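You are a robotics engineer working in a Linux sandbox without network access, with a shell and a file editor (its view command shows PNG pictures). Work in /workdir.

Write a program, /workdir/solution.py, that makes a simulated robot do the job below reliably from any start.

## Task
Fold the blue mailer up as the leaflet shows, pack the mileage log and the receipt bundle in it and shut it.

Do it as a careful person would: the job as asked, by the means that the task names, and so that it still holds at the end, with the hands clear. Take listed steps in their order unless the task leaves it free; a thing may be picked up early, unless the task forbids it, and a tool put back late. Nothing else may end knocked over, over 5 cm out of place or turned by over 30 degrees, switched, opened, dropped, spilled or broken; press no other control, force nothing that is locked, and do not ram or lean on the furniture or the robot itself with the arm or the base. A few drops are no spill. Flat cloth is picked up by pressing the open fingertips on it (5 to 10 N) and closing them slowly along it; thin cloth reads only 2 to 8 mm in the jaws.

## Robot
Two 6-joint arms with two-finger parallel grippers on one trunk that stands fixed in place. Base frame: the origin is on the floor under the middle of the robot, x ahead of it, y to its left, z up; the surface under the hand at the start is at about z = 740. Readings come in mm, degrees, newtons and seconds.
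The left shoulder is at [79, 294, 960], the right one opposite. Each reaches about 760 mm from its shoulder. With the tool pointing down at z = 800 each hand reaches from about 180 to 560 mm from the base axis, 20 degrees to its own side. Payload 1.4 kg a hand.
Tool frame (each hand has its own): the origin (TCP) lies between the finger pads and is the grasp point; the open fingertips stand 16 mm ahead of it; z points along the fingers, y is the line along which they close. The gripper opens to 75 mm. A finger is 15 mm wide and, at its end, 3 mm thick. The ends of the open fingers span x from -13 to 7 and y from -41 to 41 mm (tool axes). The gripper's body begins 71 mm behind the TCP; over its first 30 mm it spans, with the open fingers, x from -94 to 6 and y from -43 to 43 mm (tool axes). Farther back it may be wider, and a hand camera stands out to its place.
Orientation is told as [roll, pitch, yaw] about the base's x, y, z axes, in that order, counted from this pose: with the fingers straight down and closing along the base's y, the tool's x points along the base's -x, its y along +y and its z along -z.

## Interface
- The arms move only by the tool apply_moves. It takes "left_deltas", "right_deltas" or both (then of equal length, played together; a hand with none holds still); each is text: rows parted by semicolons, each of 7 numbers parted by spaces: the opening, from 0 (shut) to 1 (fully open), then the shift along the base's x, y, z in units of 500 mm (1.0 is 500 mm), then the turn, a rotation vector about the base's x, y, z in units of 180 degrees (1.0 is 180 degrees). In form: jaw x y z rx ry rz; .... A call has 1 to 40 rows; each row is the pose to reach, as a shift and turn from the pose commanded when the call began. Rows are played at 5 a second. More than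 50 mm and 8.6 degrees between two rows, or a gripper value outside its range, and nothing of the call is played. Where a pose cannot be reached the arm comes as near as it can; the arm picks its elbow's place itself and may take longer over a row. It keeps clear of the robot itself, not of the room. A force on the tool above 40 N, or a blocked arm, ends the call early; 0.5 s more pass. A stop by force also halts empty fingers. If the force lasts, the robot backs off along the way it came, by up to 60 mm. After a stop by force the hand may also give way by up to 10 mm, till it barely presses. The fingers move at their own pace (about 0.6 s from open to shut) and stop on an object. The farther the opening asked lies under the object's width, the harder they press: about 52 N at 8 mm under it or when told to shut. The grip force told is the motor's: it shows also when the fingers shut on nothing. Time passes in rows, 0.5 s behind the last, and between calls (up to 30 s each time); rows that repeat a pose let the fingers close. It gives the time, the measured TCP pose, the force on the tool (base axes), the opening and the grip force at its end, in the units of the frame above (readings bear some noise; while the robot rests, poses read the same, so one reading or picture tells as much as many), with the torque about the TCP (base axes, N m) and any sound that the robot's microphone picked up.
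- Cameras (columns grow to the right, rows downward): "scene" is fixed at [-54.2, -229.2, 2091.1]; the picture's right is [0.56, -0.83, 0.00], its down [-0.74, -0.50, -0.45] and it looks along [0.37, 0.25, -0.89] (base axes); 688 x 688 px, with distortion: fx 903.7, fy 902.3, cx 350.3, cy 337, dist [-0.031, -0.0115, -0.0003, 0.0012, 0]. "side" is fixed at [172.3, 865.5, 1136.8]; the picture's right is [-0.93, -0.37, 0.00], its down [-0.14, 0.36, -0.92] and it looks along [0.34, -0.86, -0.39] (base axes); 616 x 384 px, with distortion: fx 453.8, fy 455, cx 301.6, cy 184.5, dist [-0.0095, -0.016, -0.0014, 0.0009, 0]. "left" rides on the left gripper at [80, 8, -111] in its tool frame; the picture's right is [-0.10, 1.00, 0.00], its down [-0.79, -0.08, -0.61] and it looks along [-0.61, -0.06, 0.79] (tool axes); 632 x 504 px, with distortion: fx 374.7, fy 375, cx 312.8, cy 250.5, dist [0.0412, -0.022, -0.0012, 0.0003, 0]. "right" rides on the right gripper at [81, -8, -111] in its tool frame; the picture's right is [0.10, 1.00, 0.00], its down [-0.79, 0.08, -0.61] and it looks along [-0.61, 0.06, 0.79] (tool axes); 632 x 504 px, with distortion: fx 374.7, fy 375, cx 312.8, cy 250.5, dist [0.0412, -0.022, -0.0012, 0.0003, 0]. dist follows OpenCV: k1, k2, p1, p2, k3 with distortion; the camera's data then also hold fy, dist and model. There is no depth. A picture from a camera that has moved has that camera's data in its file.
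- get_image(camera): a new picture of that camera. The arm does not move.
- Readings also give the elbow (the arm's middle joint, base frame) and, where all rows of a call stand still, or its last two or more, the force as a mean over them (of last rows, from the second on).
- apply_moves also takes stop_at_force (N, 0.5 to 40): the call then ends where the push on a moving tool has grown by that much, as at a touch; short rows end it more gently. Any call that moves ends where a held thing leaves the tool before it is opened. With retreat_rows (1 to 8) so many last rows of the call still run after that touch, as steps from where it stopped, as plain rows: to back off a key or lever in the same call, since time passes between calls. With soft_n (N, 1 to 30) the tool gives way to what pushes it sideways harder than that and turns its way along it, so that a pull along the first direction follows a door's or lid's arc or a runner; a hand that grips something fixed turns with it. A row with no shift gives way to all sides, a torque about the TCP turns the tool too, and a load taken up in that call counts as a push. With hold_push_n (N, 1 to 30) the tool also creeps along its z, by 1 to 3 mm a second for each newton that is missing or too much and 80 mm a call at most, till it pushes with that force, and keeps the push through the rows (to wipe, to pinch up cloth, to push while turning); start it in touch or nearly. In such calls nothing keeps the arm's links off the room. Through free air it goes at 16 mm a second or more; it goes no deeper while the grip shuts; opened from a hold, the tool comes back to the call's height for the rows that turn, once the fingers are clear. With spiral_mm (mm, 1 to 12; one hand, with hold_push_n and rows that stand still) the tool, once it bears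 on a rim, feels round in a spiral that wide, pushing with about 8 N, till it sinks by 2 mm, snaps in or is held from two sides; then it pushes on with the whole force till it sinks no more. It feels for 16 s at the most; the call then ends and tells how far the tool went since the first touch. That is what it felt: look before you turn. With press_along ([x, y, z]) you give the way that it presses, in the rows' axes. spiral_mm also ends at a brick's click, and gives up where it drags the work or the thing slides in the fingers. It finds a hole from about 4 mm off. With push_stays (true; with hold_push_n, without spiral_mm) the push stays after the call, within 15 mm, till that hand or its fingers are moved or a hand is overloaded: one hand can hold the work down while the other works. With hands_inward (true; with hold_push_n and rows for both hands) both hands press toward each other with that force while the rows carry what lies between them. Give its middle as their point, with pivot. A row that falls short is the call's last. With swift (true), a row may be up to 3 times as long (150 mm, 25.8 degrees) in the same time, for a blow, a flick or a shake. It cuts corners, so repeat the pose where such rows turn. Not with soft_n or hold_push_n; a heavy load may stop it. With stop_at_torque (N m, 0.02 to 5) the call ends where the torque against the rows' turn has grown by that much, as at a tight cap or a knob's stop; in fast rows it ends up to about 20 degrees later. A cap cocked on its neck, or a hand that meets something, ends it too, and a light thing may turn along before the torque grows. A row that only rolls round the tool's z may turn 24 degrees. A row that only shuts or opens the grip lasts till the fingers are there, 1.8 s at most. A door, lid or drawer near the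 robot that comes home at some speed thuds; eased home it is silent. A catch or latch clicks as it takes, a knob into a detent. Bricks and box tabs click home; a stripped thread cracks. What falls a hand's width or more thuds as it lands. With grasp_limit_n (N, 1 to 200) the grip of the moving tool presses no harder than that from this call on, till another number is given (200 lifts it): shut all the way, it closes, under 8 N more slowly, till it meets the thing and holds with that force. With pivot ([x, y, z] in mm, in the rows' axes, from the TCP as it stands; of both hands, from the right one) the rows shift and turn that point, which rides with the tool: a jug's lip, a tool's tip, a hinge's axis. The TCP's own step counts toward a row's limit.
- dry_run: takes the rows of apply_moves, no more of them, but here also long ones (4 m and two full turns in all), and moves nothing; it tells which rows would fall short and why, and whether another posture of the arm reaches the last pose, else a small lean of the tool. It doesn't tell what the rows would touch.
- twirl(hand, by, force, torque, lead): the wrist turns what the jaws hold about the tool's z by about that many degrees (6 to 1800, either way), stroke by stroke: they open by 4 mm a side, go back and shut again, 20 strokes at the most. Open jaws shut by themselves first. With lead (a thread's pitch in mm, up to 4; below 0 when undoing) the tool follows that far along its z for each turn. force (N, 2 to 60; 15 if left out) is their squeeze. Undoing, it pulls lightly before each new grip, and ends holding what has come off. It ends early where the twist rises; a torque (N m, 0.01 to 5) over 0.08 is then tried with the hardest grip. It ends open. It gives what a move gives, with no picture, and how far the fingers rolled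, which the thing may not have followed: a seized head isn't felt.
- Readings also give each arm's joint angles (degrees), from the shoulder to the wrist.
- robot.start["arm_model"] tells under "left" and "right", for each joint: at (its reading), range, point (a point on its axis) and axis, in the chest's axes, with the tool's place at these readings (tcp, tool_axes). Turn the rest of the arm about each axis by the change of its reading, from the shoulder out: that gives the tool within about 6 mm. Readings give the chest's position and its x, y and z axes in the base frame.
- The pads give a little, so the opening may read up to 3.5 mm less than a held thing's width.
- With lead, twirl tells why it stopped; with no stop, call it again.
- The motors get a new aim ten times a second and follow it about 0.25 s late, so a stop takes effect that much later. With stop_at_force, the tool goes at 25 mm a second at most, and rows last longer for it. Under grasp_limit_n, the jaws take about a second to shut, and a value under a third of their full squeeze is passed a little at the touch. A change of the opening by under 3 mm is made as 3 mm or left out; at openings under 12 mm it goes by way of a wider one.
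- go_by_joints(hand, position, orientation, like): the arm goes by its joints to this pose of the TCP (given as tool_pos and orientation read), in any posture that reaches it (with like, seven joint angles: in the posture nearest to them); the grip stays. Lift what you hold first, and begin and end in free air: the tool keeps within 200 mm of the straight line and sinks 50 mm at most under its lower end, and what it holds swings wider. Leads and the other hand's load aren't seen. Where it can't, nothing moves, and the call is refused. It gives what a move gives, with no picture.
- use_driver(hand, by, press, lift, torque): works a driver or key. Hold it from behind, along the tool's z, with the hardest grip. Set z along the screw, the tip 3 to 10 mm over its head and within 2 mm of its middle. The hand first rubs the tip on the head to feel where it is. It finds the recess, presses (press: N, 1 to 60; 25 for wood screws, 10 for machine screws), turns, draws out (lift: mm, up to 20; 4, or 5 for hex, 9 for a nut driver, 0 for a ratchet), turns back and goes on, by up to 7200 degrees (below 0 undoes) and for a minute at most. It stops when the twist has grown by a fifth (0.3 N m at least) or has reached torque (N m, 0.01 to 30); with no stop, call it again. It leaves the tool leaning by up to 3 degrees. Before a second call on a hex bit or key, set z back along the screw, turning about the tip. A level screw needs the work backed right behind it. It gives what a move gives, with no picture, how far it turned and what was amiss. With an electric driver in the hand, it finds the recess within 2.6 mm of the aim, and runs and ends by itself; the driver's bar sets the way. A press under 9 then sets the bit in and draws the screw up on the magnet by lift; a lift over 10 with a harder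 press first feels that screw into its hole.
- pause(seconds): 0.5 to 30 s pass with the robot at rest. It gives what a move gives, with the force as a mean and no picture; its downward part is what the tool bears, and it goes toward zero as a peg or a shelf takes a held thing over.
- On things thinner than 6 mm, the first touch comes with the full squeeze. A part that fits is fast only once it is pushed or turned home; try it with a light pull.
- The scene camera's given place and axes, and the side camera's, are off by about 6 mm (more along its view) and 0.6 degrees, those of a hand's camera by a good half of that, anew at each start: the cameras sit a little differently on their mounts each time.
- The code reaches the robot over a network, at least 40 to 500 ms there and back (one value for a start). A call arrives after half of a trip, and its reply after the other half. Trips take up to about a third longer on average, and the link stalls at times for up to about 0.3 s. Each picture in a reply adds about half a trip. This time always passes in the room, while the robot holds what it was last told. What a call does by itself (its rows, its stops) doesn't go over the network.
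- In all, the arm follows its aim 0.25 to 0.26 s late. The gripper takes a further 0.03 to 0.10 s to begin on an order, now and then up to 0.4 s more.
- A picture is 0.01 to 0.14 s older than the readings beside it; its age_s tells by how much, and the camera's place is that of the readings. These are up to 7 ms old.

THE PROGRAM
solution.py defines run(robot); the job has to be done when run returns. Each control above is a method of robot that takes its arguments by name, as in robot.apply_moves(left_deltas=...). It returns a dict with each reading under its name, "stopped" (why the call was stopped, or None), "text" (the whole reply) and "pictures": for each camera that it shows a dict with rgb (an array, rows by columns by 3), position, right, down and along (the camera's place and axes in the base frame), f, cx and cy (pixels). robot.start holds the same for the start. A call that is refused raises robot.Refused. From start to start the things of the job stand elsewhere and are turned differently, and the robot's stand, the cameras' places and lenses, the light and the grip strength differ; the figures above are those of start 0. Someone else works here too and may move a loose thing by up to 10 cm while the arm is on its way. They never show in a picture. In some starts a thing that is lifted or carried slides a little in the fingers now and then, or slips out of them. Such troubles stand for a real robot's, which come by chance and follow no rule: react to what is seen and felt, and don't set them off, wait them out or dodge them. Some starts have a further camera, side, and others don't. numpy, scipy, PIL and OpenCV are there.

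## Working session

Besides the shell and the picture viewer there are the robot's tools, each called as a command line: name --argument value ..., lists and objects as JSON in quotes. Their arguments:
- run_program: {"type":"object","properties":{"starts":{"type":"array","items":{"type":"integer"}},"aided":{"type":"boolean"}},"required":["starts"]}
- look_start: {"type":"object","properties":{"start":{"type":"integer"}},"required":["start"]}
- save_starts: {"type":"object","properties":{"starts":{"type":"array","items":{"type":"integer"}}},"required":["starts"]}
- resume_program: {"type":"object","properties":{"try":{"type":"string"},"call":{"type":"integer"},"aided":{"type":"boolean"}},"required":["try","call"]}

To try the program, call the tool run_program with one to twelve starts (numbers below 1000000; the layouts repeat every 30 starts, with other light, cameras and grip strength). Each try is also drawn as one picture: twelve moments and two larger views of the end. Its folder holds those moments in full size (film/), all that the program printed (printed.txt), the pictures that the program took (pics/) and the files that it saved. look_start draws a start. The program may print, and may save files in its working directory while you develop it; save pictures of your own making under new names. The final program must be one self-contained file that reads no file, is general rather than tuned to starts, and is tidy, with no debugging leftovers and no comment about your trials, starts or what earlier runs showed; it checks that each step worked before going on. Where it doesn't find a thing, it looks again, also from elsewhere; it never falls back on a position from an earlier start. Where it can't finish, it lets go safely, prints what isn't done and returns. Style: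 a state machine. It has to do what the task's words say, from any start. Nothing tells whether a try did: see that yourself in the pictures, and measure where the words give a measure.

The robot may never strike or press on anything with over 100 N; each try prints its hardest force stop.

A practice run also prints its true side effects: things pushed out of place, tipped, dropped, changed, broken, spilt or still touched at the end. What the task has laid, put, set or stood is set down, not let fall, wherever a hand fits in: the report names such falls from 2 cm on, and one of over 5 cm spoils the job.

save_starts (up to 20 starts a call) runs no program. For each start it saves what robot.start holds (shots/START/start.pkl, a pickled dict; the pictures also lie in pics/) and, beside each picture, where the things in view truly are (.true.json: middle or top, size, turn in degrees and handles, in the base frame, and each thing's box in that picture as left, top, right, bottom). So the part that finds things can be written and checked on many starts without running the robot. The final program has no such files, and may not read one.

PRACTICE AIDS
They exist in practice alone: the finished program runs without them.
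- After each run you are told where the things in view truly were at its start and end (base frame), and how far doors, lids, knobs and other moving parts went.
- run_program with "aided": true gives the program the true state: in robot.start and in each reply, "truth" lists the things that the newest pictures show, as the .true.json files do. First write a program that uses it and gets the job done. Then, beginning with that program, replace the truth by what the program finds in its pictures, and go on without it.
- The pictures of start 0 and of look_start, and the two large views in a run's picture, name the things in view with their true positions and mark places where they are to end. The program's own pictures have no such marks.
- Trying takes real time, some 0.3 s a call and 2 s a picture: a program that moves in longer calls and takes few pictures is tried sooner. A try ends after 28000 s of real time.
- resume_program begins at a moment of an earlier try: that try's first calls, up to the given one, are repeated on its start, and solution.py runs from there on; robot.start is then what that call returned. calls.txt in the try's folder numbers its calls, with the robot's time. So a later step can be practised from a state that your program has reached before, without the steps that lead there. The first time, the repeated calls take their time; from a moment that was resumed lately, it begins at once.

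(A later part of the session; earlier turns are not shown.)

```bash
cd /workdir; wc -l src/*.py; cat src/a_geom.py src/b_mailer.py
```

```text
  165 src/a_geom.py
  147 src/b_mailer.py
  331 src/c_vision.py
   46 src/c_witems.py
  333 src/d_rig.py
  743 src/e_steps.py
  111 src/f_machine.py
 1876 total
import contextlib
import copy
import functools
import itertools
import math
import re
from collections import namedtuple

import cv2
import numpy as np
from numpy.linalg import inv, norm
from scipy.spatial import ConvexHull
from scipy.spatial.distance import cdist

TABLE = 740.0
HANDS = ('left', 'right')
OTHER = {'left': 'right', 'right': 'left'}
SIDE = {'left': 1, 'right': -1}
EX, EY, EZ = np.eye(3)


class Trouble(Exception):
    """A step did not work out."""


class Lost(Trouble):
    """The mailer is not where it was believed to be."""


# ---------------------------------------------------------------- geometry (mm, degrees)

def sin(a):
    return math.sin(math.radians(a))


def cos(a):
    return math.cos(math.radians(a))


def unit(v):
    v = np.asarray(v, float)
    return v / norm(v, axis=-1, keepdims=True)


def rot(vector):
    return cv2.Rodrigues(np.radians(np.asarray(vector, float)))[0]


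def rotvec(R):
    return np.degrees(cv2.Rodrigues(np.ascontiguousarray(R[:3, :3]))[0].ravel())


def frame(R=None, p=None):
    M = np.eye(4)
    if R is not None:
        M[:3, :3] = R
    if p is not None:
        M[:3, 3] = p
    return M


def about(point, vector):
    R = rot(vector)
    return frame(R, point - R @ point)


def put(M, points):
    return np.asarray(points, float) @ M[:3, :3].T + M[:3, 3]


def between(A, B, s):
    return frame(rot(s * rotvec(B[:3, :3] @ A[:3, :3].T)) @ A[:3, :3], A[:3, 3] + s * (B[:3, 3] - A[:3, 3]))


def blend(table, key):
    """Interpolates between the rows of a table."""
    return np.array([np.interp(key, list(table), column) for column in zip(*table.values())])


def apart(A, B):
    return norm(A[:3, 3] - B[:3, 3]), norm(rotvec(A[:3, :3] @ B[:3, :3].T))


def heading(v):
    return math.degrees(math.atan2(v[1], v[0]))


def flat(x, y, yaw, z=TABLE):
    return frame(rot(EZ * yaw), [x, y, z])


def squared_up(R):
    u, _, vt = np.linalg.svd(R)
    return u @ vt


DOWN = np.diag([-1.0, 1.0, -1.0])


def from_rpy(rpy):
    return rot(EZ * rpy[2]) @ rot(EY * rpy[1]) @ rot(EX * rpy[0]) @ DOWN


def to_rpy(pose):
    R = pose[:3, :3] @ DOWN
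    return [heading(R[2, [2, 1]]), -math.degrees(math.asin(R[2, 0])), heading(R[:, 0])]


# ---------------------------------------------------------------- arm

JOINTS = [0, 1, 3, 4, 5, 6]
SERVO_STIFFNESS = np.array([80, 80, 80, 10, 10, 10.0])  # N m per radian
TIP = np.array([1.0, 0.0, 16.0])


class Arm:
    """Kinematics of one arm as its motors read it."""

    def __init__(self, model, chest):
        self.at = np.array(model['at'], float)[JOINTS]
        self.limits = np.array(model['range'], float)[JOINTS]
        self.points = np.array(model['point'], float)[JOINTS] + chest
        self.axes = unit(np.array(model['axis'], float)[JOINTS])
        self.tool = frame(squared_up(np.array(model['tool_axes'], float).T), np.array(model['tcp']) + chest)

    def chain(self, q):
        """Tool pose, and a point on and the direction of each joint's axis."""
        M, points, axes = np.eye(4), [], []
        for point, axis, turn in zip(self.points, self.axes, q - self.at):
            points.append(put(M, point))
            axes.append(M[:3, :3] @ axis)
            M = M @ about(point, axis * turn)
        return M @ self.tool, np.array(points), np.array(axes)

    def forward(self, q):
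        return self.chain(q)[0]

    def solve(self, pose, near):
        """Joint angles for a pose, and what is left of the error."""
        best = self.descend(pose, near)
        for swing in (-60, 60):
            if best[1] > 0.5:
                best = min(best, self.descend(pose, np.array([near[0], 10, 120, swing, 45, 0])), key=lambda found: found[1])
        return best

    def descend(self, pose, q):
        for _ in range(40):
            M, points, axes = self.chain(q)
            error = np.r_[pose[:3, 3] - M[:3, 3], 200 * np.radians(rotvec(pose[:3, :3] @ M[:3, :3].T))]
            if np.abs(error).max() < 0.03:
                break
            J = np.vstack([np.cross(axes, M[:3, 3] - points).T, 200 * axes.T])
            step = np.degrees(np.linalg.solve(J.T @ J + 25 * np.eye(6), J.T @ error))
            q = np.clip(q + step * min(1, 25 / np.abs(step).max()), *self.limits.T)
        return q, norm(error)

    def spare(self, q):
        """Degrees left to the nearest joint limit."""
        return np.minimum(q - self.limits[:, 0], self.limits[:, 1] - q).min()

    def give(self, q, force, at):
        """How far the soft joints give way while the tool's point `at` pushes with a force."""
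        M, points, axes = self.chain(q)
        return np.degrees(np.cross(axes, put(M, at) - points) @ force / 1000 / SERVO_STIFFNESS)


# ---------------------------------------------------------------- mailer
# Its frame: origin under the middle of the base, x toward the lid, y to the left, z up.

CARD = 3.0
WALL_X, WALL_H = 46.5, 55.0
EAR_Y, OUTER_Y, TOP_Y, INNER_Y, STRIP_END = 79.9, 83.3, 138.3, 145.2, 198.0
LID_X, TUCK_X, WING_Y, SLOT_Y = 101.5, 191.0, 72.0, 76.3

# hinge: a point of the crease; out: the way the panel runs from it; cuts: its cut edges, counterclockwise.
Panel = namedtuple('Panel', 'parent hinge out outline cuts')


def both_sides(half):
    return [(x, -y) for x, y in half[::-1] if y] + half


def build_panels():
    panels = {}

    def add(name, parent, hinge, out, cuts, sx=1, sy=1):
        cuts = [np.array(cut, float)[::sx * sy] * [sx, sy] for cut in cuts[::sx * sy]]
        panels[name] = Panel(parent, np.array([hinge[0] * sx, hinge[1] * sy, CARD / 2]),
                             np.array([out[0] * sx, out[1] * sy, 0.0]), np.vstack(cuts), cuts)

    def corners(*points):
        return [[p] for p in points]

    add('base', None, (0, 0), (1, 0),
        corners((WALL_X, -OUTER_Y), (WALL_X, OUTER_Y), (-WALL_X, OUTER_Y), (-WALL_X, -OUTER_Y)))
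    rim = both_sides([(90.7, 0), (91.5, 4.2), (93.8, 7.8), (97.3, 10.1), (101.5, 11), (101.5, EAR_Y)])
    add('front wall', 'base', (WALL_X, 0), (1, 0), [[(WALL_X, -EAR_Y)], rim, [(WALL_X, EAR_Y)]], sx=-1)
    add('back wall', 'base', (WALL_X, 0), (1, 0),
        corners((WALL_X, -EAR_Y), (LID_X, -EAR_Y), (LID_X, EAR_Y), (WALL_X, EAR_Y)))
    add('lid', 'back wall', (LID_X, 0), (1, 0),
        corners((LID_X, -WING_Y), (TUCK_X, -WING_Y), (TUCK_X, WING_Y), (LID_X, WING_Y)))
    add('tuck flap', 'lid', (TUCK_X, 0), (1, 0),
        [both_sides([(241, 43), (238.7, 53), (233.5, 60.5), (226, 65.4), (217, 67), (TUCK_X, 67)])])
    ear = [(99.3, EAR_Y), (98.6, 97), (84, 122), (54, 122), (50, 118), (50, EAR_Y)]
    wing = [(185.3, WING_Y), (170, 117.5), (143, 117.5), (135, 112.5), (128, 107.5), (121, 101.8), (115.5, 96.3),
            (111, 90.5), (107.8, 85.5), (105.6, 79), (104.8, WING_Y)]
    for hand, s in SIDE.items():
        add(hand + ' front ear', 'front wall', (0, EAR_Y), (0, 1), [ear], sx=-1, sy=s)
        add(hand + ' back ear', 'back wall', (0, EAR_Y), (0, 1), [ear], sy=s)
        add(hand + ' lid wing', 'lid', (0, WING_Y), (0, 1), [wing], sy=s)
        add(hand + ' outer wall', 'base', (0, OUTER_Y), (0, 1),
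            [[(48, OUTER_Y), (48, TOP_Y)], [(-48, TOP_Y), (-48, OUTER_Y)]], sy=s)
        add(hand + ' wall top', hand + ' outer wall', (0, TOP_Y), (0, 1),
            [[(44, TOP_Y), (44, INNER_Y)], [(-44, INNER_Y), (-44, TOP_Y)]], sy=s)
        add(hand + ' inner wall', hand + ' wall top', (0, INNER_Y), (0, 1),
            [[(44, INNER_Y), (41, STRIP_END), (11, STRIP_END)], [(-11, STRIP_END), (-41, STRIP_END), (-44, INNER_Y)]],
            sy=s)
    return panels


PANELS = build_panels()
NAMES = list(PANELS)
CREASES = NAMES[1:]


def lineage(name):
    return [] if name == 'base' else lineage(PANELS[name].parent) + [name]


def unfolded(angles):
    """Each panel's pose in the mailer's frame, given the fold angles by name."""
    poses = {'base': np.eye(4)}
    for name in CREASES:
        panel = PANELS[name]
        poses[name] = poses[panel.parent] @ about(panel.hinge, np.cross(panel.out, EZ) * angles.get(name, 0))
    return poses


def edge_samples():
    """Points along all edges of the flat blank's panels: panel number, place, outward direction, whether it is a cut."""
    slots = [np.array([(-11, -2.5), (-11, 2.5), (11, 2.5), (11, -2.5), (-11, -2.5)]) + [0, s * SLOT_Y] for s in (1, -1)]
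    lines = [('base', slot, True) for slot in slots]
    for name in CREASES:
        panel = PANELS[name]
        lines += [(name, cut, True) for cut in panel.cuts]
        lines += [(name, panel.outline[[-1, 0]], False), (panel.parent, panel.outline[[0, -1]], False)]
    samples = []
    for name, line, cut in lines:
        for a, b in zip(line, line[1:]):
            n = max(1, int(norm(b - a) / (4 if cut else 8)))
            samples += [(NAMES.index(name), [*(a + (b - a) * (i + 0.5) / n), CARD / 2], np.cross([*unit(b - a), 0], EZ), cut)
                        for i in range(n)]
    return map(np.array, zip(*samples))


def panel_map():
    """The flat blank at two pixels a millimetre, each pixel holding its panel's number (255 outside)."""
    image = np.full((1000, 1000), 255, np.uint8)
    for k, name in enumerate(NAMES):
        cv2.fillPoly(image, [np.round((PANELS[name].outline + 250) * 2).astype(np.int32)], k)
    return image


EDGE_PANEL, EDGE_PLACE, EDGE_OUT, EDGE_CUT = edge_samples()
PANEL_MAP = panel_map()
CARRIED = np.array([[crease in lineage(name) for crease in CREASES] for name in NAMES], int)


def panel_at(points):
    index = np.clip(np.round((points[..., :2] + 250) * 2), 0, 999).astype(int)
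    return PANEL_MAP[index[..., 1], index[..., 0]]


def first_hit(poses, eye, targets):
    """For rays from the eye: the share of the way to each target at which they meet a panel, and which."""
    share, which = np.full(len(targets), np.inf), np.full(len(targets), -1)
    for k, name in enumerate(NAMES):
        back = inv(poses[name])
        start, way = put(back, eye), (targets - eye) @ back[:3, :3].T
        s = (CARD / 2 - start[2]) / np.where(np.abs(way[:, 2]) < 1e-6, 1e-6, way[:, 2])
        hit = (s > 0) & (s < share) & (panel_at(start + way * s[:, None]) == k)
        share[hit], which[hit] = s[hit], k
    return share, which


def face_samples(step=10):
    places = np.mgrid[-100:241:step, -195:196:step].reshape(2, -1).T.astype(float)
    places = places[panel_at(places) != 255]
    rim = np.flatnonzero(EDGE_CUT)[::2]
    return np.r_[panel_at(places), EDGE_PANEL[rim]], np.vstack([np.c_[places, [CARD / 2] * len(places)], EDGE_PLACE[rim]])


FACE_PANEL, FACE_PLACE = face_samples()


def card_points(angles):
    """Points all over the card, in the mailer's frame."""
    poses = np.array(list(unfolded(angles).values()))[FACE_PANEL]
    return np.einsum('nij,nj->ni', poses[:, :3, :3], FACE_PLACE) + poses[:, :3, 3]


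def fold_axes(name, angle):
    """At a fold angle: the way the panel runs from its crease and the way it folds, in its parent's frame."""
    out = PANELS[name].out
    return out * cos(angle) + EZ * sin(angle), EZ * cos(angle) - out * sin(angle)


def crease_moment(name, angle):
    """N mm that it takes to fold a crease this far."""
    length = {'wall': 160 if 'outer' not in name and 'inner' not in name else 92, 'lid': 144, 'flap': 134, 'ear': 49,
              'wing': 80, 'top': 88}[name.split()[-1]]
    return 1.3 * length * max(0, min(1, angle / 15))
```

```bash
cd /workdir; cat src/c_vision.py src/c_witems.py
```

```text
# ---------------------------------------------------------------- pictures

class Picture:
    def __init__(self, name, data):
        self.name, self.rgb = name, np.asarray(data['rgb'])
        self.pose = frame(squared_up(np.array([data['right'], data['down'], data['along']], float).T), data['position'])
        self.focal = np.array([data['f'], data.get('fy', data['f'])], float)
        self.centre = np.array([data['cx'], data['cy']], float)
        self.dist = np.array(data.get('dist', [0] * 5), float)
        r, g, b = np.moveaxis(self.rgb.astype(np.float32), 2, 0)
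        light = 2 * b + g + r
        self.blue = cv2.GaussianBlur((2 * b - g - r - 0.04 * light) / (cv2.GaussianBlur(light, (0, 0), 3) + 40),
                                     (0, 0), 0.7)
        self.hidden = np.zeros(self.blue.shape, np.uint8)
        self.joints = self.mount = self.width = None

    def project(self, points):
        """Pixels of points given in the camera's own axes."""
        z = np.maximum(points[..., 2], 1e-3)
        x, y = points[..., 0] / z, points[..., 1] / z
        k1, k2, p1, p2, k3 = self.dist
        r2 = np.minimum(x * x + y * y, 2.0)
        g = 1 + r2 * (k1 + r2 * (k2 + r2 * k3))
        return self.centre + self.focal * np.stack([x * g + 2 * p1 * x * y + p2 * (r2 + 2 * x * x),
                                                    y * g + 2 * p2 * x * y + p1 * (r2 + 2 * y * y)], -1)

    def shows(self, pixels, margin=4):
        h, w = self.blue.shape
        inside = np.all((pixels > margin) & (pixels < [w - 1 - margin, h - 1 - margin]), -1)
        index = np.clip(pixels, 0, [w - 1, h - 1]).astype(int)
        return inside & (self.hidden[index[..., 1], index[..., 0]] == 0)

    def hide(self, hulls, grow=15):
        """Marks what lies behind convex bodies, given in the camera's axes."""
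        mask = np.zeros_like(self.hidden)
        for hull in hulls:
            hull = hull[hull[:, 2] > 5]
            if len(hull):
                cv2.fillConvexPoly(mask, cv2.convexHull(np.clip(self.project(hull), -3e3, 3e3).astype(np.int32)), 1)
        self.hidden |= cv2.dilate(mask, np.ones((grow, grow), np.uint8))


def sample(image, pixels):
    pixels = pixels.astype(np.float32)
    return cv2.remap(image, pixels[..., 0], pixels[..., 1], cv2.INTER_LINEAR, borderMode=cv2.BORDER_REPLICATE)


def edge_response(image, pixels, normals, radius):
    """How much the image falls off across each edge at offsets from -radius to radius, and its value beyond."""
    offsets = np.arange(-radius - 2, radius + 3.0)
    line = pixels[:, None] + normals[:, None] * offsets[:, None]
    along = (normals[:, ::-1] * [-2, 2])[:, None]
    profile = (sample(image, line - along) + sample(image, line) + sample(image, line + along)) / 3
    beyond = (profile[:, 3:-1] + profile[:, 4:]) / 2
    return (profile[:, :-4] + profile[:, 1:-3]) / 2 - beyond, np.minimum(profile[:, 3:-1], profile[:, 4:])


def find_edges(image, pixels, normals, radii):
    """Offset of the best step from blue to not blue along each normal, and whether there is one."""
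    radius = int(radii.max()) + 1
    step, beyond = edge_response(image, pixels, normals, radius)
    far = np.arange(-radius, radius + 1) / radii[:, None]
    score = np.where((np.abs(far) <= 1) & (beyond < 0.16), np.minimum(step, 0.3) * (1 - 0.5 * far ** 2), 0)
    score[:, 1:-1] *= (step[:, 1:-1] >= step[:, :-2]) & (step[:, 1:-1] >= step[:, 2:])
    best, rows = score[:, 1:-1].argmax(1) + 1, np.arange(len(pixels))
    a, b, c = step[rows, best - 1], step[rows, best], step[rows, best + 1]
    return best - radius + np.clip(0.5 * (a - c) / np.minimum(a - 2 * b + c, -1e-6), -1, 1), score[rows, best] > 0.05


def hand_hulls(width):
    """The fingers, their carriage, the motor and the camera as convex bodies in the tool's frame."""
    finger = [(6, 0, 16), (6, 2, 16), (-5, 0, 16), (-5, 2, 16), (6, 0, -58), (6, 24, -58), (-70, 0, -45), (-70, 18, -45),
              (-94, 0, -60), (-94, 24, -60)]

    def block(xs, ys, zs):
        return np.array([(x, y, z) for x in xs for y in ys for z in zs], float)

    half = max(43, width / 2 + 24)
    return [(np.array(finger, float) + [0, width / 2, 0]) * [1, s, 1] for s in (1, -1)] + [
        block((6, -94), (-half, half), (-58, -82)), block((-12, -76), (-32, 32), (-82, -200)),
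        block((-12, 96), (-18, 18), (-98, -130))]


def find_fingertips(picture, camera):
    """Pairs of a fingertip (tool's frame) and its pixel, found by the finger's outline."""
    light = cv2.GaussianBlur(np.log(picture.rgb[..., 1:].astype(np.float32).sum(2) + 40), (0, 0), 0.8)
    found, back = [], inv(camera)
    shifts = np.stack(np.meshgrid(np.arange(-18, 18.1, 0.5), np.arange(-18, 18.1, 0.5)), -1).reshape(-1, 2)
    for s in (1, -1):
        corners = np.array([(5.5, 6.8, -7), (5.5, 1.7, 16), (5.5, 0, 16), (-4.5, 0, 16), (-19, 0, 1)])
        corners = (corners + [0, picture.width / 2, 0]) * [1, s, 1]
        outline = picture.project(put(back, corners))
        score = 0
        for a, b, n in zip(outline, outline[1:], (8, 3, 4, 4)):
            normal = unit((b - a)[::-1] * [-s, s])
            at = shifts[:, None] + a + (b - a) * ((np.arange(n) + 0.5) / n)[:, None]
            score = score + np.clip(sample(light, at + 1.2 * normal) - sample(light, at - 1.2 * normal), -0.1, 0.6).sum(1)
        if score.max() > 3.5:
            found.append((corners[2], outline[2] + shifts[score.argmax()]))
    return found


def find_outline(picture, camera, angles, middle, reach):
    """The best place on the table for the mailer's outline on the blue in a picture, within reach of a point."""
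    xs, ys = np.add.outer(middle[:2], [-reach, reach])
    step, pad = 4.0, 64
    grid = np.stack(np.meshgrid(np.arange(xs[0] - pad * step, xs[1] + pad * step + 1, step),
                                np.arange(ys[0] - pad * step, ys[1] + pad * step + 1, step), indexing='ij'), -1)
    seen = put(inv(camera), np.dstack([grid, np.full(grid.shape[:2], TABLE + CARD)]))
    pixels = picture.project(seen)
    r, g, b = np.moveaxis(sample(cv2.GaussianBlur(picture.rgb, (0, 0), 1), pixels).astype(np.float32), 2, 0)
    known = picture.shows(pixels) & (seen[..., 2] > 20)
    blue = known & (sample(picture.blue, pixels) > 0.14) & (b > 50)
    green = known & ~blue & (g > r + 0.08 * g) & (g > 0.93 * b) & (g > 30)
    best, eye = (-np.inf, None), camera[:3, 3]
    for yaw in range(-69, 70, 3):
        inside = np.zeros((2 * pad + 1, 2 * pad + 1), np.uint8)
        for name, pose in unfolded(angles).items():
            corners = put(flat(*middle[:2], yaw) @ pose, np.insert(PANELS[name].outline, 2, CARD, 1))
            shadow = eye + (corners - eye) * (TABLE + CARD - eye[2]) / (corners[:, 2:] - eye[2]) - middle
            cv2.fillPoly(inside, [np.round(shadow[:, 1::-1] / step + pad).astype(np.int32)], 1)
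        rim = cv2.dilate(inside, np.ones((9, 9), np.uint8)) - inside
        score = cv2.matchTemplate(blue.astype(np.float32) - green, inside.astype(np.float32) - rim, cv2.TM_CCORR)
        i, j = np.unravel_index(score.argmax(), score.shape)
        if score[i, j] / inside.sum() > best[0]:
            best = (score[i, j] / inside.sum(), flat(xs[0] + i * step, ys[0] + j * step, yaw))
    return best[1]


# ---------------------------------------------------------------- what the robot believes

Edges = namedtuple('Edges', 'panel world pixels normals gradient')


class Sighting(namedtuple('Sighting', 'due met')):
    def worth(self):
        return self.met - 0.5 * (self.due - self.met)

    def share(self):
        return self.met / max(self.due, 1)

    def fails(self):
        return self.met < 0.45 * self.due - 8


class Belief:
    """A Kalman filter over the arms' and cameras' errors, the mailer's place and its fold angles."""

    OFFSETS = {'left': slice(0, 6), 'right': slice(15, 21)}
    FOOT = {'left': slice(6, 9), 'right': slice(21, 24)}
    MOUNT = {'left': slice(9, 15), 'right': slice(24, 30), 'scene': slice(30, 36)}
    PLACE, FOLDS = slice(36, 42), slice(42, 42 + len(CREASES))

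    def __init__(self, arms):
        self.arms = arms
        per_arm = [2.2] * 6 + [3] * 3 + [3, 3, 8] + [0.3] * 3
        spread = np.array(per_arm * 2 + [6, 6, 18, 0.5, 0.5, 0.5] + [1] * 6 + [0.1] * len(CREASES))
        self.x, self.cov = np.zeros(len(spread)), np.diag(spread ** 2.0)
        self.anchor, self.root, self.last_joints = np.eye(4), 'base', {}
        self.slack = np.full(len(CREASES), 0.1)  # by how much each fold may change unseen

    def copy(self):
        twin = copy.copy(self)
        twin.x, twin.cov, twin.slack = self.x.copy(), self.cov.copy(), self.slack.copy()
        return twin

    def root_pose(self):
        change = self.x[self.PLACE]
        return frame(rot(change[3:]) @ self.anchor[:3, :3], self.anchor[:3, 3] + change[:3])

    def mailer(self):
        return self.root_pose() @ inv(unfolded(self.angles())[self.root])

    def put_root(self, pose, spread=None):
        self.anchor, self.x[self.PLACE] = pose, 0
        if spread is not None:
            self.cov[self.PLACE], self.cov[:, self.PLACE] = 0, 0
            self.loosen(self.PLACE, spread)

    def hang_from(self, name):
        """From now on the other panels' places follow from this one's."""
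        self.put_root(self.mailer() @ unfolded(self.angles())[name])
        self.root = name

    def lay_mailer(self, shift, turn, pose=None):
        """The mailer lies on the table, about where it was believed to be."""
        pose, self.root = self.mailer() if pose is None else pose, 'base'
        self.put_root(flat(*pose[:2, 3], heading(pose[:3, 0])), [shift, shift, 0.05, 0.05, 0.05, turn])

    def angles(self):
        return dict(zip(CREASES, self.x[self.FOLDS]))

    def angle(self, name):
        return self.x[self.FOLDS][CREASES.index(name)]

    def expect(self, name, angle, spread):
        i = self.FOLDS.start + CREASES.index(name)
        self.x[i], self.cov[i], self.cov[:, i] = angle, 0, 0
        self.cov[i, i], self.slack[CREASES.index(name)] = spread ** 2, spread

    def loosen(self, part, spread):
        self.cov[part, part] += np.diag(np.square(spread))

    def tool(self, hand, joints):
        return frame(p=self.x[self.FOOT[hand]]) @ self.arms[hand].forward(joints + self.x[self.OFFSETS[hand]])

    def joints_for(self, hand, pose, near):
        offsets = self.x[self.OFFSETS[hand]]
        q, error = self.arms[hand].solve(frame(p=-self.x[self.FOOT[hand]]) @ pose, near + offsets)
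        return q - offsets, error

    def mount_error(self, name):
        error = self.x[self.MOUNT[name]]
        return frame(rot(error[3:]), error[:3])

    def camera(self, picture):
        if picture.name in HANDS:
            return self.tool(picture.name, picture.joints) @ picture.mount @ self.mount_error(picture.name)
        return picture.pose @ self.mount_error(picture.name)

    def update(self, J, residual, noise):
        gain = self.cov @ J.T @ inv(J @ self.cov @ J.T + np.eye(len(J)) * noise ** 2)
        self.x = self.x + gain @ residual
        self.cov = self.cov - gain @ J @ self.cov

    def see_fingertips(self, picture):
        part = self.MOUNT[picture.name]
        for tip, pixel in find_fingertips(picture, picture.mount @ self.mount_error(picture.name)):
            def shown(error):
                return picture.project(put(inv(picture.mount @ frame(rot(error[3:]), error[:3])), tip))
            J, error = np.zeros((2, len(self.x))), self.x[part]
            J[:, part] = np.array([(shown(error + 0.01 * e) - shown(error)) / 0.01 for e in np.eye(6)]).T
            miss = pixel - shown(error)
            if miss @ inv(J @ self.cov @ J.T + np.eye(2)) @ miss < 16:
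                self.update(J, miss, 1.0)

    def edges(self, picture, camera, mailer, angles):
        """The edges that should show as the end of a blue face."""
        poses = {name: mailer @ pose for name, pose in unfolded(angles).items()}
        stack, eye = np.array([poses[name] for name in NAMES])[EDGE_PANEL], camera[:3, 3]
        middle = np.einsum('nij,nj->ni', stack[:, :3, :3], EDGE_PLACE) + stack[:, :3, 3]
        out = np.einsum('nij,nj->ni', stack[:, :3, :3], EDGE_OUT)
        sight = unit(eye - middle)
        facing = np.sum(stack[:, :3, 2] * sight, 1)
        face = stack[:, :3, 2] * np.sign(facing)[:, None]
        rounded = unit(np.cross(sight, np.cross(out, face)))
        world, back = middle + np.where(EDGE_CUT[:, None], face, rounded) * CARD / 2, inv(camera)
        local = put(back, world)
        pixels = picture.project(local)
        motion = np.stack([picture.project(local + 0.1 * back[:3, k]) - pixels for k in range(3)], -1) / 0.1
        along = np.einsum('nij,nj->ni', motion, np.cross(face, out))
        normals = unit(along[:, ::-1] * [-1, 1] + 1e-9)
        gradient = np.einsum('ni,nij->nj', normals, motion)
        sign = np.sign(np.sum(gradient * out, 1))[:, None]
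        normals, gradient = normals * sign, gradient * sign
        cut_shows = EDGE_CUT & (-CARD * np.sum(gradient * face, 1) > 2)
        clear = first_hit(poses, eye, middle - 1.5 * out)[1] == EDGE_PANEL
        share, _ = first_hit(poses, eye, world + np.where(EDGE_CUT[:, None], 4 * unit(gradient), 0))
        ok = clear & (np.isinf(share) | cut_shows & (share > 1.02)) & (np.abs(facing) > 0.15)
        ok &= (local[:, 2] > 30) & picture.shows(pixels)
        return Edges(EDGE_PANEL[ok], world[ok], pixels[ok], normals[ok], gradient[ok]), poses

    def edge_jacobian(self, picture, camera, edges, poses):
        """How far each edge moves along its normal, in pixels, with each part of the state."""
        J = np.zeros((len(edges.panel), len(self.x)))

        def turning(points, axes):
            return np.radians(np.einsum('nk,njk->nj', edges.gradient, np.cross(axes, edges.world[:, None] - points)))

        J[:, self.MOUNT[picture.name]] = -np.c_[edges.gradient @ camera[:3, :3], turning(camera[:3, 3], camera[:3, :3].T)]
        if picture.name in HANDS:
            _, points, axes = self.arms[picture.name].chain(picture.joints + self.x[self.OFFSETS[picture.name]])
            J[:, self.OFFSETS[picture.name]] = -turning(points, axes)
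            J[:, self.FOOT[picture.name]] = -edges.gradient
        J[:, self.PLACE] = np.c_[edges.gradient, turning(poses[self.root][:3, 3], np.eye(3))]
        hinges = np.array([put(poses[name], PANELS[name].hinge) for name in CREASES])
        axes = np.array([poses[name][:3, :3] @ np.cross(PANELS[name].out, EZ) for name in CREASES])
        J[:, self.FOLDS] = turning(hinges, axes) * (CARRIED[edges.panel] - CARRIED[NAMES.index(self.root)])
        return J

    def fit(self, picture, reach):
        """Fits the mailer's edges to a picture. Returns how many edge points were due and how many were met."""
        if picture.name in HANDS:
            moved = np.abs(picture.joints - self.last_joints.get(picture.name, picture.joints))
            self.loosen(self.OFFSETS[picture.name], 0.04 + 0.15 * np.tanh(moved / 15))
            self.last_joints = {**self.last_joints, picture.name: picture.joints}
        prior, weight = self.x, inv(self.cov)
        for limit in reach * np.array([1, 0.8, 0.6, 0.45, 0.3, 0.2, 0.15, 0.1, 0.1]):
            camera = self.camera(picture)
            edges, poses = self.edges(picture, camera, self.mailer(), self.angles())
            if len(edges.panel) < 10:
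                self.x = prior
                return Sighting(0, 0)
            J = self.edge_jacobian(picture, camera, edges, poses)
            radii = np.clip(2.5 * np.sqrt(np.sum(J @ self.cov * J, 1)), 4, max(limit, 4))
            offsets, found = find_edges(picture.blue, edges.pixels, edges.normals, radii)
            found &= picture.shows(edges.pixels + offsets[:, None] * edges.normals)
            step, scale = np.zeros(len(prior)), np.maximum(1, radii / 5)
            for _ in range(4):
                w = found / (1 + ((offsets - J @ step) / scale) ** 2) / (1.5 * scale) ** 2
                cov = inv(weight + J.T @ (J * w[:, None]))
                step = cov @ (J.T @ (w * offsets) + weight @ (prior - self.x))
            self.x = self.x + step
        self.cov = (cov + cov.T) / 2
        self.put_root(self.root_pose())
        return Sighting(len(found), np.sum(found & (np.abs(offsets - J @ step) < 2)))

    def rivals(self, guesses):
        """This belief, some in which everything has shifted, and one for each guess at a fold angle."""
        yield self.copy()
        aloft = self.mailer()[2, 3] > TABLE + 5
        for shift, guess in [(5, None)] + [(3, guess) for guess in guesses] + [(14, None)]:
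            rival = self.copy()
            rival.loosen(self.PLACE, shift * np.array([1, 1, aloft, 0.6 * aloft, 0.6 * aloft, 0.6]))
            rival.loosen(self.FOLDS, self.slack)
            if guess:
                rival.expect(*guess, 7)
            yield rival

    def after(self, picture, reach, guesses=()):
        """The belief that explains a picture best, and how well it does."""
        self.loosen(self.FOLDS, self.slack / 4)
        best, best_seen = None, None
        for rival in self.rivals(guesses):
            seen = rival.fit(picture, reach if best is None else 1.4 * reach)
            if best is None or seen.worth() > best_seen.worth() + 3 + 0.04 * seen.due:
                best, best_seen = rival, seen
            if not guesses and seen.met >= 0.85 * seen.due:
                break
        return best, best_seen


# ---------------------------------------------------------------- the things to pack

THICK, TRAY = 16.0, 4.0
BRIGHT, GREEN, YELLOW = np.array([[1, 1, 1], [-3, 3, 0], [3, 0, -3]]) / 3
# least, least_packed: how well the marks must show outside and inside the mailer.
# marks: (a colour that falls off across a line of the top face, by about how much, a point, the way across, half its length)
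Item = namedtuple('Item', 'name breadth least least_packed marks')
ITEMS = [
    Item('mileage log', 52, 0.43, 0.28,
         [(GREEN, 0.35, (u, s * 26), (0, s), 16) for u in (-39, -6, 27) for s in (1, -1)]
         + [(GREEN, 0.35, (u, v), (np.sign(u), 0), 11) for u in (-56, 44) for v in (-13, 13)]
         + [(BRIGHT, 0.3, (u, 0), (np.sign(50 - u), 0), 22) for u in (44, 56)]),
    Item('receipt bundle', 50, 0.55, 0.62,
         [(BRIGHT, 0.3, (u, s * 25), (0, s), 16) for u in (-33, 33) for s in (1, -1)]
         + [(BRIGHT, 0.3, (s * 50, v), (s, 0), 11) for v in (-13, 13) for s in (1, -1)]
         + [(YELLOW, 0.2, (s * 16, v), (s, 0), 11) for v in (-13, 13) for s in (1, -1)])]


def find_item(picture, camera, item, middle, reach, top):
    """Best pose of an item's underside near a place, and how well its marks show there (1 at best)."""
    step, border = max(2, reach / 80), 70
    n, m = int((reach + border) / step), int(border / step)
    offsets = np.stack(np.meshgrid(*[np.arange(-n, n + 1) * step] * 2, [0], indexing='ij'), -1)[:, :, 0]
    seen = put(inv(camera), offsets + [*middle[:2], top])
    pixels = picture.project(seen)
    view = np.log(sample(cv2.GaussianBlur(picture.rgb, (0, 0), 0.8), pixels).astype(np.float32) + 12)
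    view = np.dstack([view, picture.shows(pixels) & (seen[..., 2] > 20)]).astype(np.float32)
    best = (-np.inf, None)
    for yaw in range(0, 360, 4):
        turned = cv2.warpAffine(view, cv2.getRotationMatrix2D((n, n), -yaw, 1), view.shape[:2])
        score, means = 0, {}
        for colour, fall, point, across, half in item.marks:
            size = tuple(int((7 if c else 2 * half) / step) | 1 for c in across[::-1])
            if size not in means:
                means[size] = cv2.blur(turned, size)
            inner, outer = (means[size][m + i:i - m, m + j:j - m] for i, j in
                            np.round((np.array(point) + np.outer([-4, 4], across)) / step).astype(int))
            known = np.minimum(inner[..., 3], outer[..., 3]) > 0.9
            shown = np.tanh((inner - outer)[..., :3] @ colour.astype(np.float32) / fall)
            score = score + known * np.clip(2.5 * shown - 0.6, -0.8, shown.clip(0)) / len(item.marks)
        i, j = np.unravel_index(score.argmax(), score.shape)
        if score[i, j] > best[0]:
            best = (score[i, j], flat(*middle[:2], yaw, top - THICK) @ frame(p=offsets[i + m, j + m]))
    return best[1], best[0]
```

```bash
cd /workdir; cat src/d_rig.py
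```

```text
# ---------------------------------------------------------------- the robot

FULL_WIDTH = 75.0
# pose: where the tool truly is to be; width: the opening in mm; loads: pairs of a force that it exerts and where.
Way = namedtuple('Way', 'pose width loads', defaults=(None, ()))
# What the motors are told.
Order = namedtuple('Order', 'pose width joints')


def rows_between(a, b, step, turn):
    count = max(1, math.ceil(max(np.max(np.divide(apart(a[hand].pose, b[hand].pose), [step, turn])) for hand in a) - 1e-6))
    return [{hand: Order(between(a[hand].pose, b[hand].pose, s), *(u + s * (v - u) for u, v in zip(a[hand][1:], b[hand][1:])))
             for hand in a} for s in np.arange(1, count + 1) / count]


def row_text(start, order):
    shift, turn = order.pose[:3, 3] - start.pose[:3, 3], rotvec(order.pose[:3, :3] @ start.pose[:3, :3].T)
    return ' '.join(f'{v:.6f}' for v in (np.clip(order.width / FULL_WIDTH, 0, 1), *shift / 500, *turn / 180))


def aim(place, z, x=None, y=None, at=TIP):
    """Tool pose with its point `at` on a place, pointing along z, its x or y as near as can be to the one given."""
    z = unit(z)
    y = unit(np.cross(z, x if y is None else np.cross(y, z)))
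    R = np.array([np.cross(y, z), y, z]).T
    return frame(R, np.asarray(place, float) - R @ at)


def lean(tilt, toward, camera):
    """A hand with the fingers down and its camera toward one heading, then tilted toward another."""
    upright = aim([0, 0, 0], -EZ, x=[cos(camera), sin(camera), 0])[:3, :3]
    return rot(tilt * np.array([-sin(toward), cos(toward), 0])) @ upright


def pad(finger, width):
    """The end of one finger's pad in the tool's frame."""
    return TIP + [0, finger * width / 2, 0]


def shifted(way, by):
    return way._replace(pose=frame(p=by) @ way.pose, loads=())


def raised(way, height):
    return shifted(way, height * EZ)


def drawn_back(way, length):
    return shifted(way, -length * way.pose[:3, 2])


def pressing(way, force):
    return way._replace(loads=[(np.asarray(force, float), TIP)])


def thrusting(way, force):
    return pressing(way, force * way.pose[:3, 2])


def grid(*ranges, step=20):
    axes = [np.linspace(a, b, 1 + math.ceil((b - a) / step)) for a, b in ranges]
    return np.stack(np.meshgrid(*axes), -1).reshape(-1, len(ranges))


TRUNK = np.vstack([grid((160, 160), (-440, 440), (790, 850)), grid((60, 160), (-440, 440), (850, 850))])


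@functools.cache
def hand_planes(width):
    return [np.unique(ConvexHull(hull).equations.round(4), axis=0) for hull in hand_hulls(width)]


@functools.cache
def hand_points(width):
    return np.vstack([a + (b - a) * s for hull in hand_hulls(width) for a in hull for b in hull
                      for s in (0, 0.25, 0.5)]).round()[::2]


@functools.cache
def finger_points(width):
    return np.vstack([np.linspace(a, b, 50) for hull in hand_hulls(width)[:2] for a, b in itertools.combinations(hull, 2)])


def hand_gap(pose, width, points):
    """How far a hand stays from a cloud of points."""
    local = put(inv(pose), points)
    local = local[np.abs(local - [0, 0, -90]).max(1) < 190]
    return min((local @ planes[:, :3].T + planes[:, 3]).max(1).min(initial=90) for planes in hand_planes(round(width)))


class Rig:
    """Moves the hands to true poses and keeps the belief up to date."""

    def __init__(self, robot):
        self.robot, self.reading = robot, robot.start
        chest = np.array(robot.start['chest position'], float).round()
        self.arms = {hand: Arm(robot.start['arm_model'][hand], chest) for hand in HANDS}
        self.belief = Belief(self.arms)
        self.holder = None  # the hand that grips the mailer
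        self.hold = None  # the method that gave it its hold
        self.held = None  # where the mailer is in that hand, unless it stands on the table
        self.load = None  # what the right hand has picked up to pack
        self.room, self.clicks, self.put_in = np.zeros((0, 3)), 0, set()
        self.told = {hand: Order(self.read_pose(hand), FULL_WIDTH, self.joints(hand)) for hand in HANDS}
        self.goal = {hand: Way(self.tool(hand), FULL_WIDTH) for hand in HANDS}
        self.astray = set(HANDS)  # hands whose commanded pose is only roughly known

    def listen(self, reply):
        self.clicks += sum(line.count('click') for line in reply['text'].splitlines() if line.startswith('heard'))
        return reply

    def read_pose(self, hand):
        return frame(from_rpy(self.reading[hand + '_orientation']), self.reading[hand + '_tool_pos'])

    def joints(self, hand):
        return self.arms[hand].solve(self.read_pose(hand), np.array(self.reading[hand + '_joint angles'])[JOINTS])[0]

    def width(self, hand):
        return self.reading[hand + '_width']

    def tool(self, hand):
        return self.belief.tool(hand, self.joints(hand))

    def order_for(self, hand, way, last):
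        """What to command so that the soft arm comes to lie as the way asks."""
        q, error = self.belief.joints_for(hand, way.pose, last.joints)
        if error > 2 or self.arms[hand].spare(q) < 1:
            raise Trouble(f'the {hand} hand cannot reach {way.pose[:3, 3].round()}')
        q = q + sum(self.arms[hand].give(q, force, at) for force, at in way.loads)
        return Order(self.arms[hand].forward(q), last.width if way.width is None else way.width, q)

    def move(self, step=12, turn=5, hold=0, **paths):
        """Takes one hand or both through lists of ways, by at most `step` mm and `turn` degrees a row."""
        orders = [{hand: self.told[hand] for hand in paths}]
        for i in range(max(map(len, paths.values()))):
            orders.append({hand: self.order_for(hand, ways[min(i, len(ways) - 1)], orders[-1][hand])
                           for hand, ways in paths.items()})
        for hand, ways in paths.items():
            self.goal[hand] = ways[-1]._replace(width=orders[-1][hand].width)
        rows = [row for a, b in zip(orders, orders[1:]) for row in rows_between(a, b, step, turn)] + orders[-1:] * hold
        hitches = 0
        while rows:
            played, why = self.play(rows[:40])
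            rows = rows[played:]
            if why:
                hitches += 1
                trouble = self.trouble_with(why, paths, hitches)
                if trouble:
                    self.goal.update({hand: Way(self.tool(hand), self.told[hand].width) for hand in paths})
                    raise trouble
                for hand in set(HANDS) - set(paths):
                    if self.goal[hand].loads:
                        self.move(**{hand: [self.goal[hand]]})
                rows = rows_between({hand: self.told[hand] for hand in paths}, rows[0], 12, 5) + rows[1:]

    def trouble_with(self, why, moving, hitches):
        """Nothing is amiss if card slid out of fingers that only push it, or if the resting hand felt a jolt."""
        named = re.search(r'\((\w+) hand\)', why)
        hand, slipped = named and named[1], 'left the tool' in why
        if slipped and self.load and hand == 'right':
            self.load = None
            return Trouble('the load slipped out of the fingers')
        if slipped and hand == self.holder:
            self.carry_with(None)
            return Lost('the mailer slipped out of the fingers')
        if hitches > 8 or not slipped and hand in (None, *moving):
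            return Trouble(f'a move was cut short: {why}')

    def play(self, rows):
        """One call. Returns how many rows are done and why it stopped, if it did."""
        rest = {hand: self.measured(hand) for hand in HANDS}
        self.reading = self.listen(self.robot.apply_moves(**{
            hand + '_deltas': ';'.join(row_text(self.told[hand], row[hand]) for row in rows) for hand in rows[0]}))
        self.told.update(rows[-1])
        if self.held is not None:
            self.belief.put_root(self.tool(self.holder) @ self.held)
        why, done = self.reading['stopped'], len(rows)
        if why:
            # A stop sets the aim of both hands to where they are.
            row = re.search(r'row (\d+)', why)
            done = min(done, int(row[1]) if row else 1) - 1
            self.told.update({hand: self.measured(hand)._replace(width=rows[done][hand].width) if hand in rows[0]
                              else rest[hand] for hand in HANDS})
            self.astray = set(HANDS)
        elif 'out of reach' in self.reading['text']:
            self.astray |= set(rows[0])
            why = 'out of reach'
        return done, why

    def measured(self, hand):
        return Order(self.read_pose(hand), self.told[hand].width, self.joints(hand))

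    def reaches(self, hand, way, spare=3):
        q, error = self.belief.joints_for(hand, way.pose, self.told[hand].joints)
        return error < 0.5 and self.arms[hand].spare(q) > spare and hand_gap(self.arms[hand].forward(q), way.width or 0, TRUNK) > 25

    def arm_points(self, hand, q):
        """Points along the forearm and the wrist."""
        joints = self.arms[hand].chain(q + self.belief.x[Belief.OFFSETS[hand]])[1]
        return np.vstack([np.linspace(joints[2], joints[3], 7), joints[4:]])

    def arm_hulls(self, hand):
        joints = self.arms[hand].chain(self.joints(hand) + self.belief.x[Belief.OFFSETS[hand]])[1]
        ball = unit([v for v in itertools.product((-1, 0, 1), repeat=3) if any(v)])
        return [np.vstack([a + 45 * ball, b + 45 * ball]) for a, b in zip(joints, joints[1:])]

    def route_gap(self, hand, route, width, things):
        """The least room that hand and arm have on the way, leaving out where it begins and ends."""
        other = OTHER[hand]
        beside = put(self.tool(other), hand_points(round(self.told[other].width)))
        other_arm, gaps = self.arm_points(other, self.told[other].joints), []
        for q in route:
            pose, arm = self.belief.tool(hand, q), self.arm_points(hand, q)
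            gaps.append(min(hand_gap(pose, width, things), hand_gap(self.arms[hand].forward(q), width, TRUNK) - 16,
                            hand_gap(pose, width, beside) - 14, hand_gap(pose, width, other_arm) - 55,
                            put(pose, hand_points(round(width)))[:, 2].min() - TABLE,
                            cdist(arm, things).min() - 45, cdist(arm, beside).min() - 55, cdist(arm, other_arm).min() - 100))
        return np.min(np.array(gaps) - np.minimum(0, np.minimum(gaps[0], gaps[-1]) - 16))

    def card(self):
        return put(self.belief.mailer(), card_points(self.belief.angles()))

    def route(self, hand, way):
        """Ways through the air that take an empty hand there, round whatever is in between."""
        here = self.goal[hand]._replace(loads=())
        way = way._replace(width=here.width if way.width is None else way.width, loads=())
        things = np.vstack([self.card(), self.room])
        outward = [0, SIDE[hand], 0.6]
        detours = [lambda w: w, lambda w: drawn_back(w, 70), lambda w: raised(w, 90),
                   lambda w: shifted(drawn_back(w, 40), np.multiply(outward, 100)), lambda w: raised(drawn_back(w, 70), 130)]
        pairs = sorted(itertools.product(range(len(detours)), repeat=2), key=sum)
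        best = (-np.inf, None)
        for stops in ([[detours[a](here), detours[b](way)] for a, b in pairs]
                      + [[detours[a](here), self.parked(hand), detours[b](way)] for a, b in pairs]):
            route = [self.told[hand].joints]
            try:
                for stop in stops + [way]:
                    q = self.order_for(hand, stop, Order(None, 0, route[-1])).joints
                    route += list(np.linspace(route[-1], q, 1 + math.ceil(np.abs(q - route[-1]).max() / 5 - 0.01))[1:])
            except Trouble:
                continue
            gap = self.route_gap(hand, route, max(here.width, way.width), things)
            if gap > best[0]:
                best = (gap, route)
            if gap > 14:
                break
        return [Way(self.belief.tool(hand, q), way.width) for q in best[1][1:]] + [way] if best[0] > 0 else []

    def go(self, hand, way):
        route = self.route(hand, way)
        if not route:
            raise Trouble(f'the {hand} hand finds no clear way to {way.pose[:3, 3].round()}')
        self.move(step=40, turn=8, **{hand: route})

    def go_any(self, hand, ways):
        """Goes to the first of the ways that can be reached."""
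        for way in ways:
            if self.reaches(hand, way) and self.route(hand, way):
                return self.go(hand, way)
        raise Trouble(f'the {hand} hand finds no clear way to {ways[0].pose[:3, 3].round()}')

    def parked(self, hand):
        return Way(frame(lean(0, 0, 180 + SIDE[hand] * 30), [270, SIDE[hand] * 430, 950]))

    def park(self, *hands):
        for hand in hands:
            self.go(hand, self.parked(hand))
            if hand in self.astray:
                pose, _, q = self.told[hand]
                self.reading = self.robot.go_by_joints(hand=hand, position=pose[:3, 3].tolist(), orientation=to_rpy(pose),
                                                       like=np.insert(q, 2, 0).tolist())
                self.astray.discard(hand)

    def at(self, place, R, width=None, point=TIP):
        """A way given in the mailer's frame."""
        return Way(self.belief.mailer() @ frame(R, np.asarray(place, float) - R @ point), width)

    def against(self, name, angle, spot, R, gap=0, angles=None):
        """The way in which shut fingers, turned as R in the mailer's frame, push a panel to an angle from outside.
        The spot is a point of the panel as it lies flat."""
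        panel = unfolded({**self.belief.angles(), **(angles or {}), name: angle})[name]
        pose = frame(R, put(panel, [*spot, 0]) - R @ TIP)
        points = put(inv(panel) @ pose, finger_points(0))
        points = points[(panel_at(points) == NAMES.index(name)) & (points[:, 2] < 30)]
        first = points[points[:, 2].argmax()]
        pose = self.belief.mailer() @ frame(p=-panel[:3, 2] * (first[2] + gap)) @ pose
        lever = (first - PANELS[name].hinge) @ PANELS[name].out
        force = self.belief.mailer()[:3, :3] @ panel[:3, 2] * crease_moment(name, angle) / lever
        return Way(pose, 0, [] if gap else [(force, TIP)])

    def carry(self, *poses, **pace):
        """Takes the held mailer through poses."""
        self.move(**pace, **{self.holder: [Way(pose @ inv(self.held)) for pose in poses]})

    def look(self, camera, guesses=(), reach=25):
        self.belief, seen = self.belief.after(self.picture(camera), reach, guesses)
        if seen.fails():
            raise Lost(f'the {camera} camera does not show the mailer where it should be')
        if self.held is not None:
            self.carry_with(self.holder)
        return seen

    def measure(self, camera, name, *angles):
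        """Looks how far a crease is folded, with some angles in mind."""
        self.look(camera, [(name, angle) for angle in angles])

    def wait(self, seconds):
        self.reading = self.listen(self.robot.pause(seconds=seconds))

    def grip(self, hand, width):
        self.move(hold=3, **{hand: [self.goal[hand]._replace(width=width)]})

    def relax(self, hand):
        self.move(hold=1, **{hand: [self.goal[hand]._replace(loads=())]})

    def carry_with(self, hand, panel=None):
        self.belief.hang_from(panel or self.belief.root)
        self.holder, self.held = hand, inv(self.tool(hand)) @ self.belief.root_pose() if hand else None

    def picture(self, camera):
        picture = Picture(camera, self.listen(self.robot.get_image(camera=camera))['pictures'][camera])
        if camera in HANDS:
            picture.mount = inv(self.read_pose(camera)) @ picture.pose
            picture.joints, picture.width = self.joints(camera), self.width(camera)
        back = inv(self.belief.camera(picture))
        for hand in HANDS:
            hulls = hand_hulls(self.width(hand))[:3 if hand == camera else None]
            picture.hide([put(back @ self.tool(hand), hull) for hull in hulls], 15 if camera in HANDS else 7)
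        picture.hide([put(back, TRUNK)], 21 if camera in HANDS else 3)
        if camera == 'scene':
            picture.hide([put(back, hull) for hand in HANDS for hull in self.arm_hulls(hand)], 3)
        return picture
```

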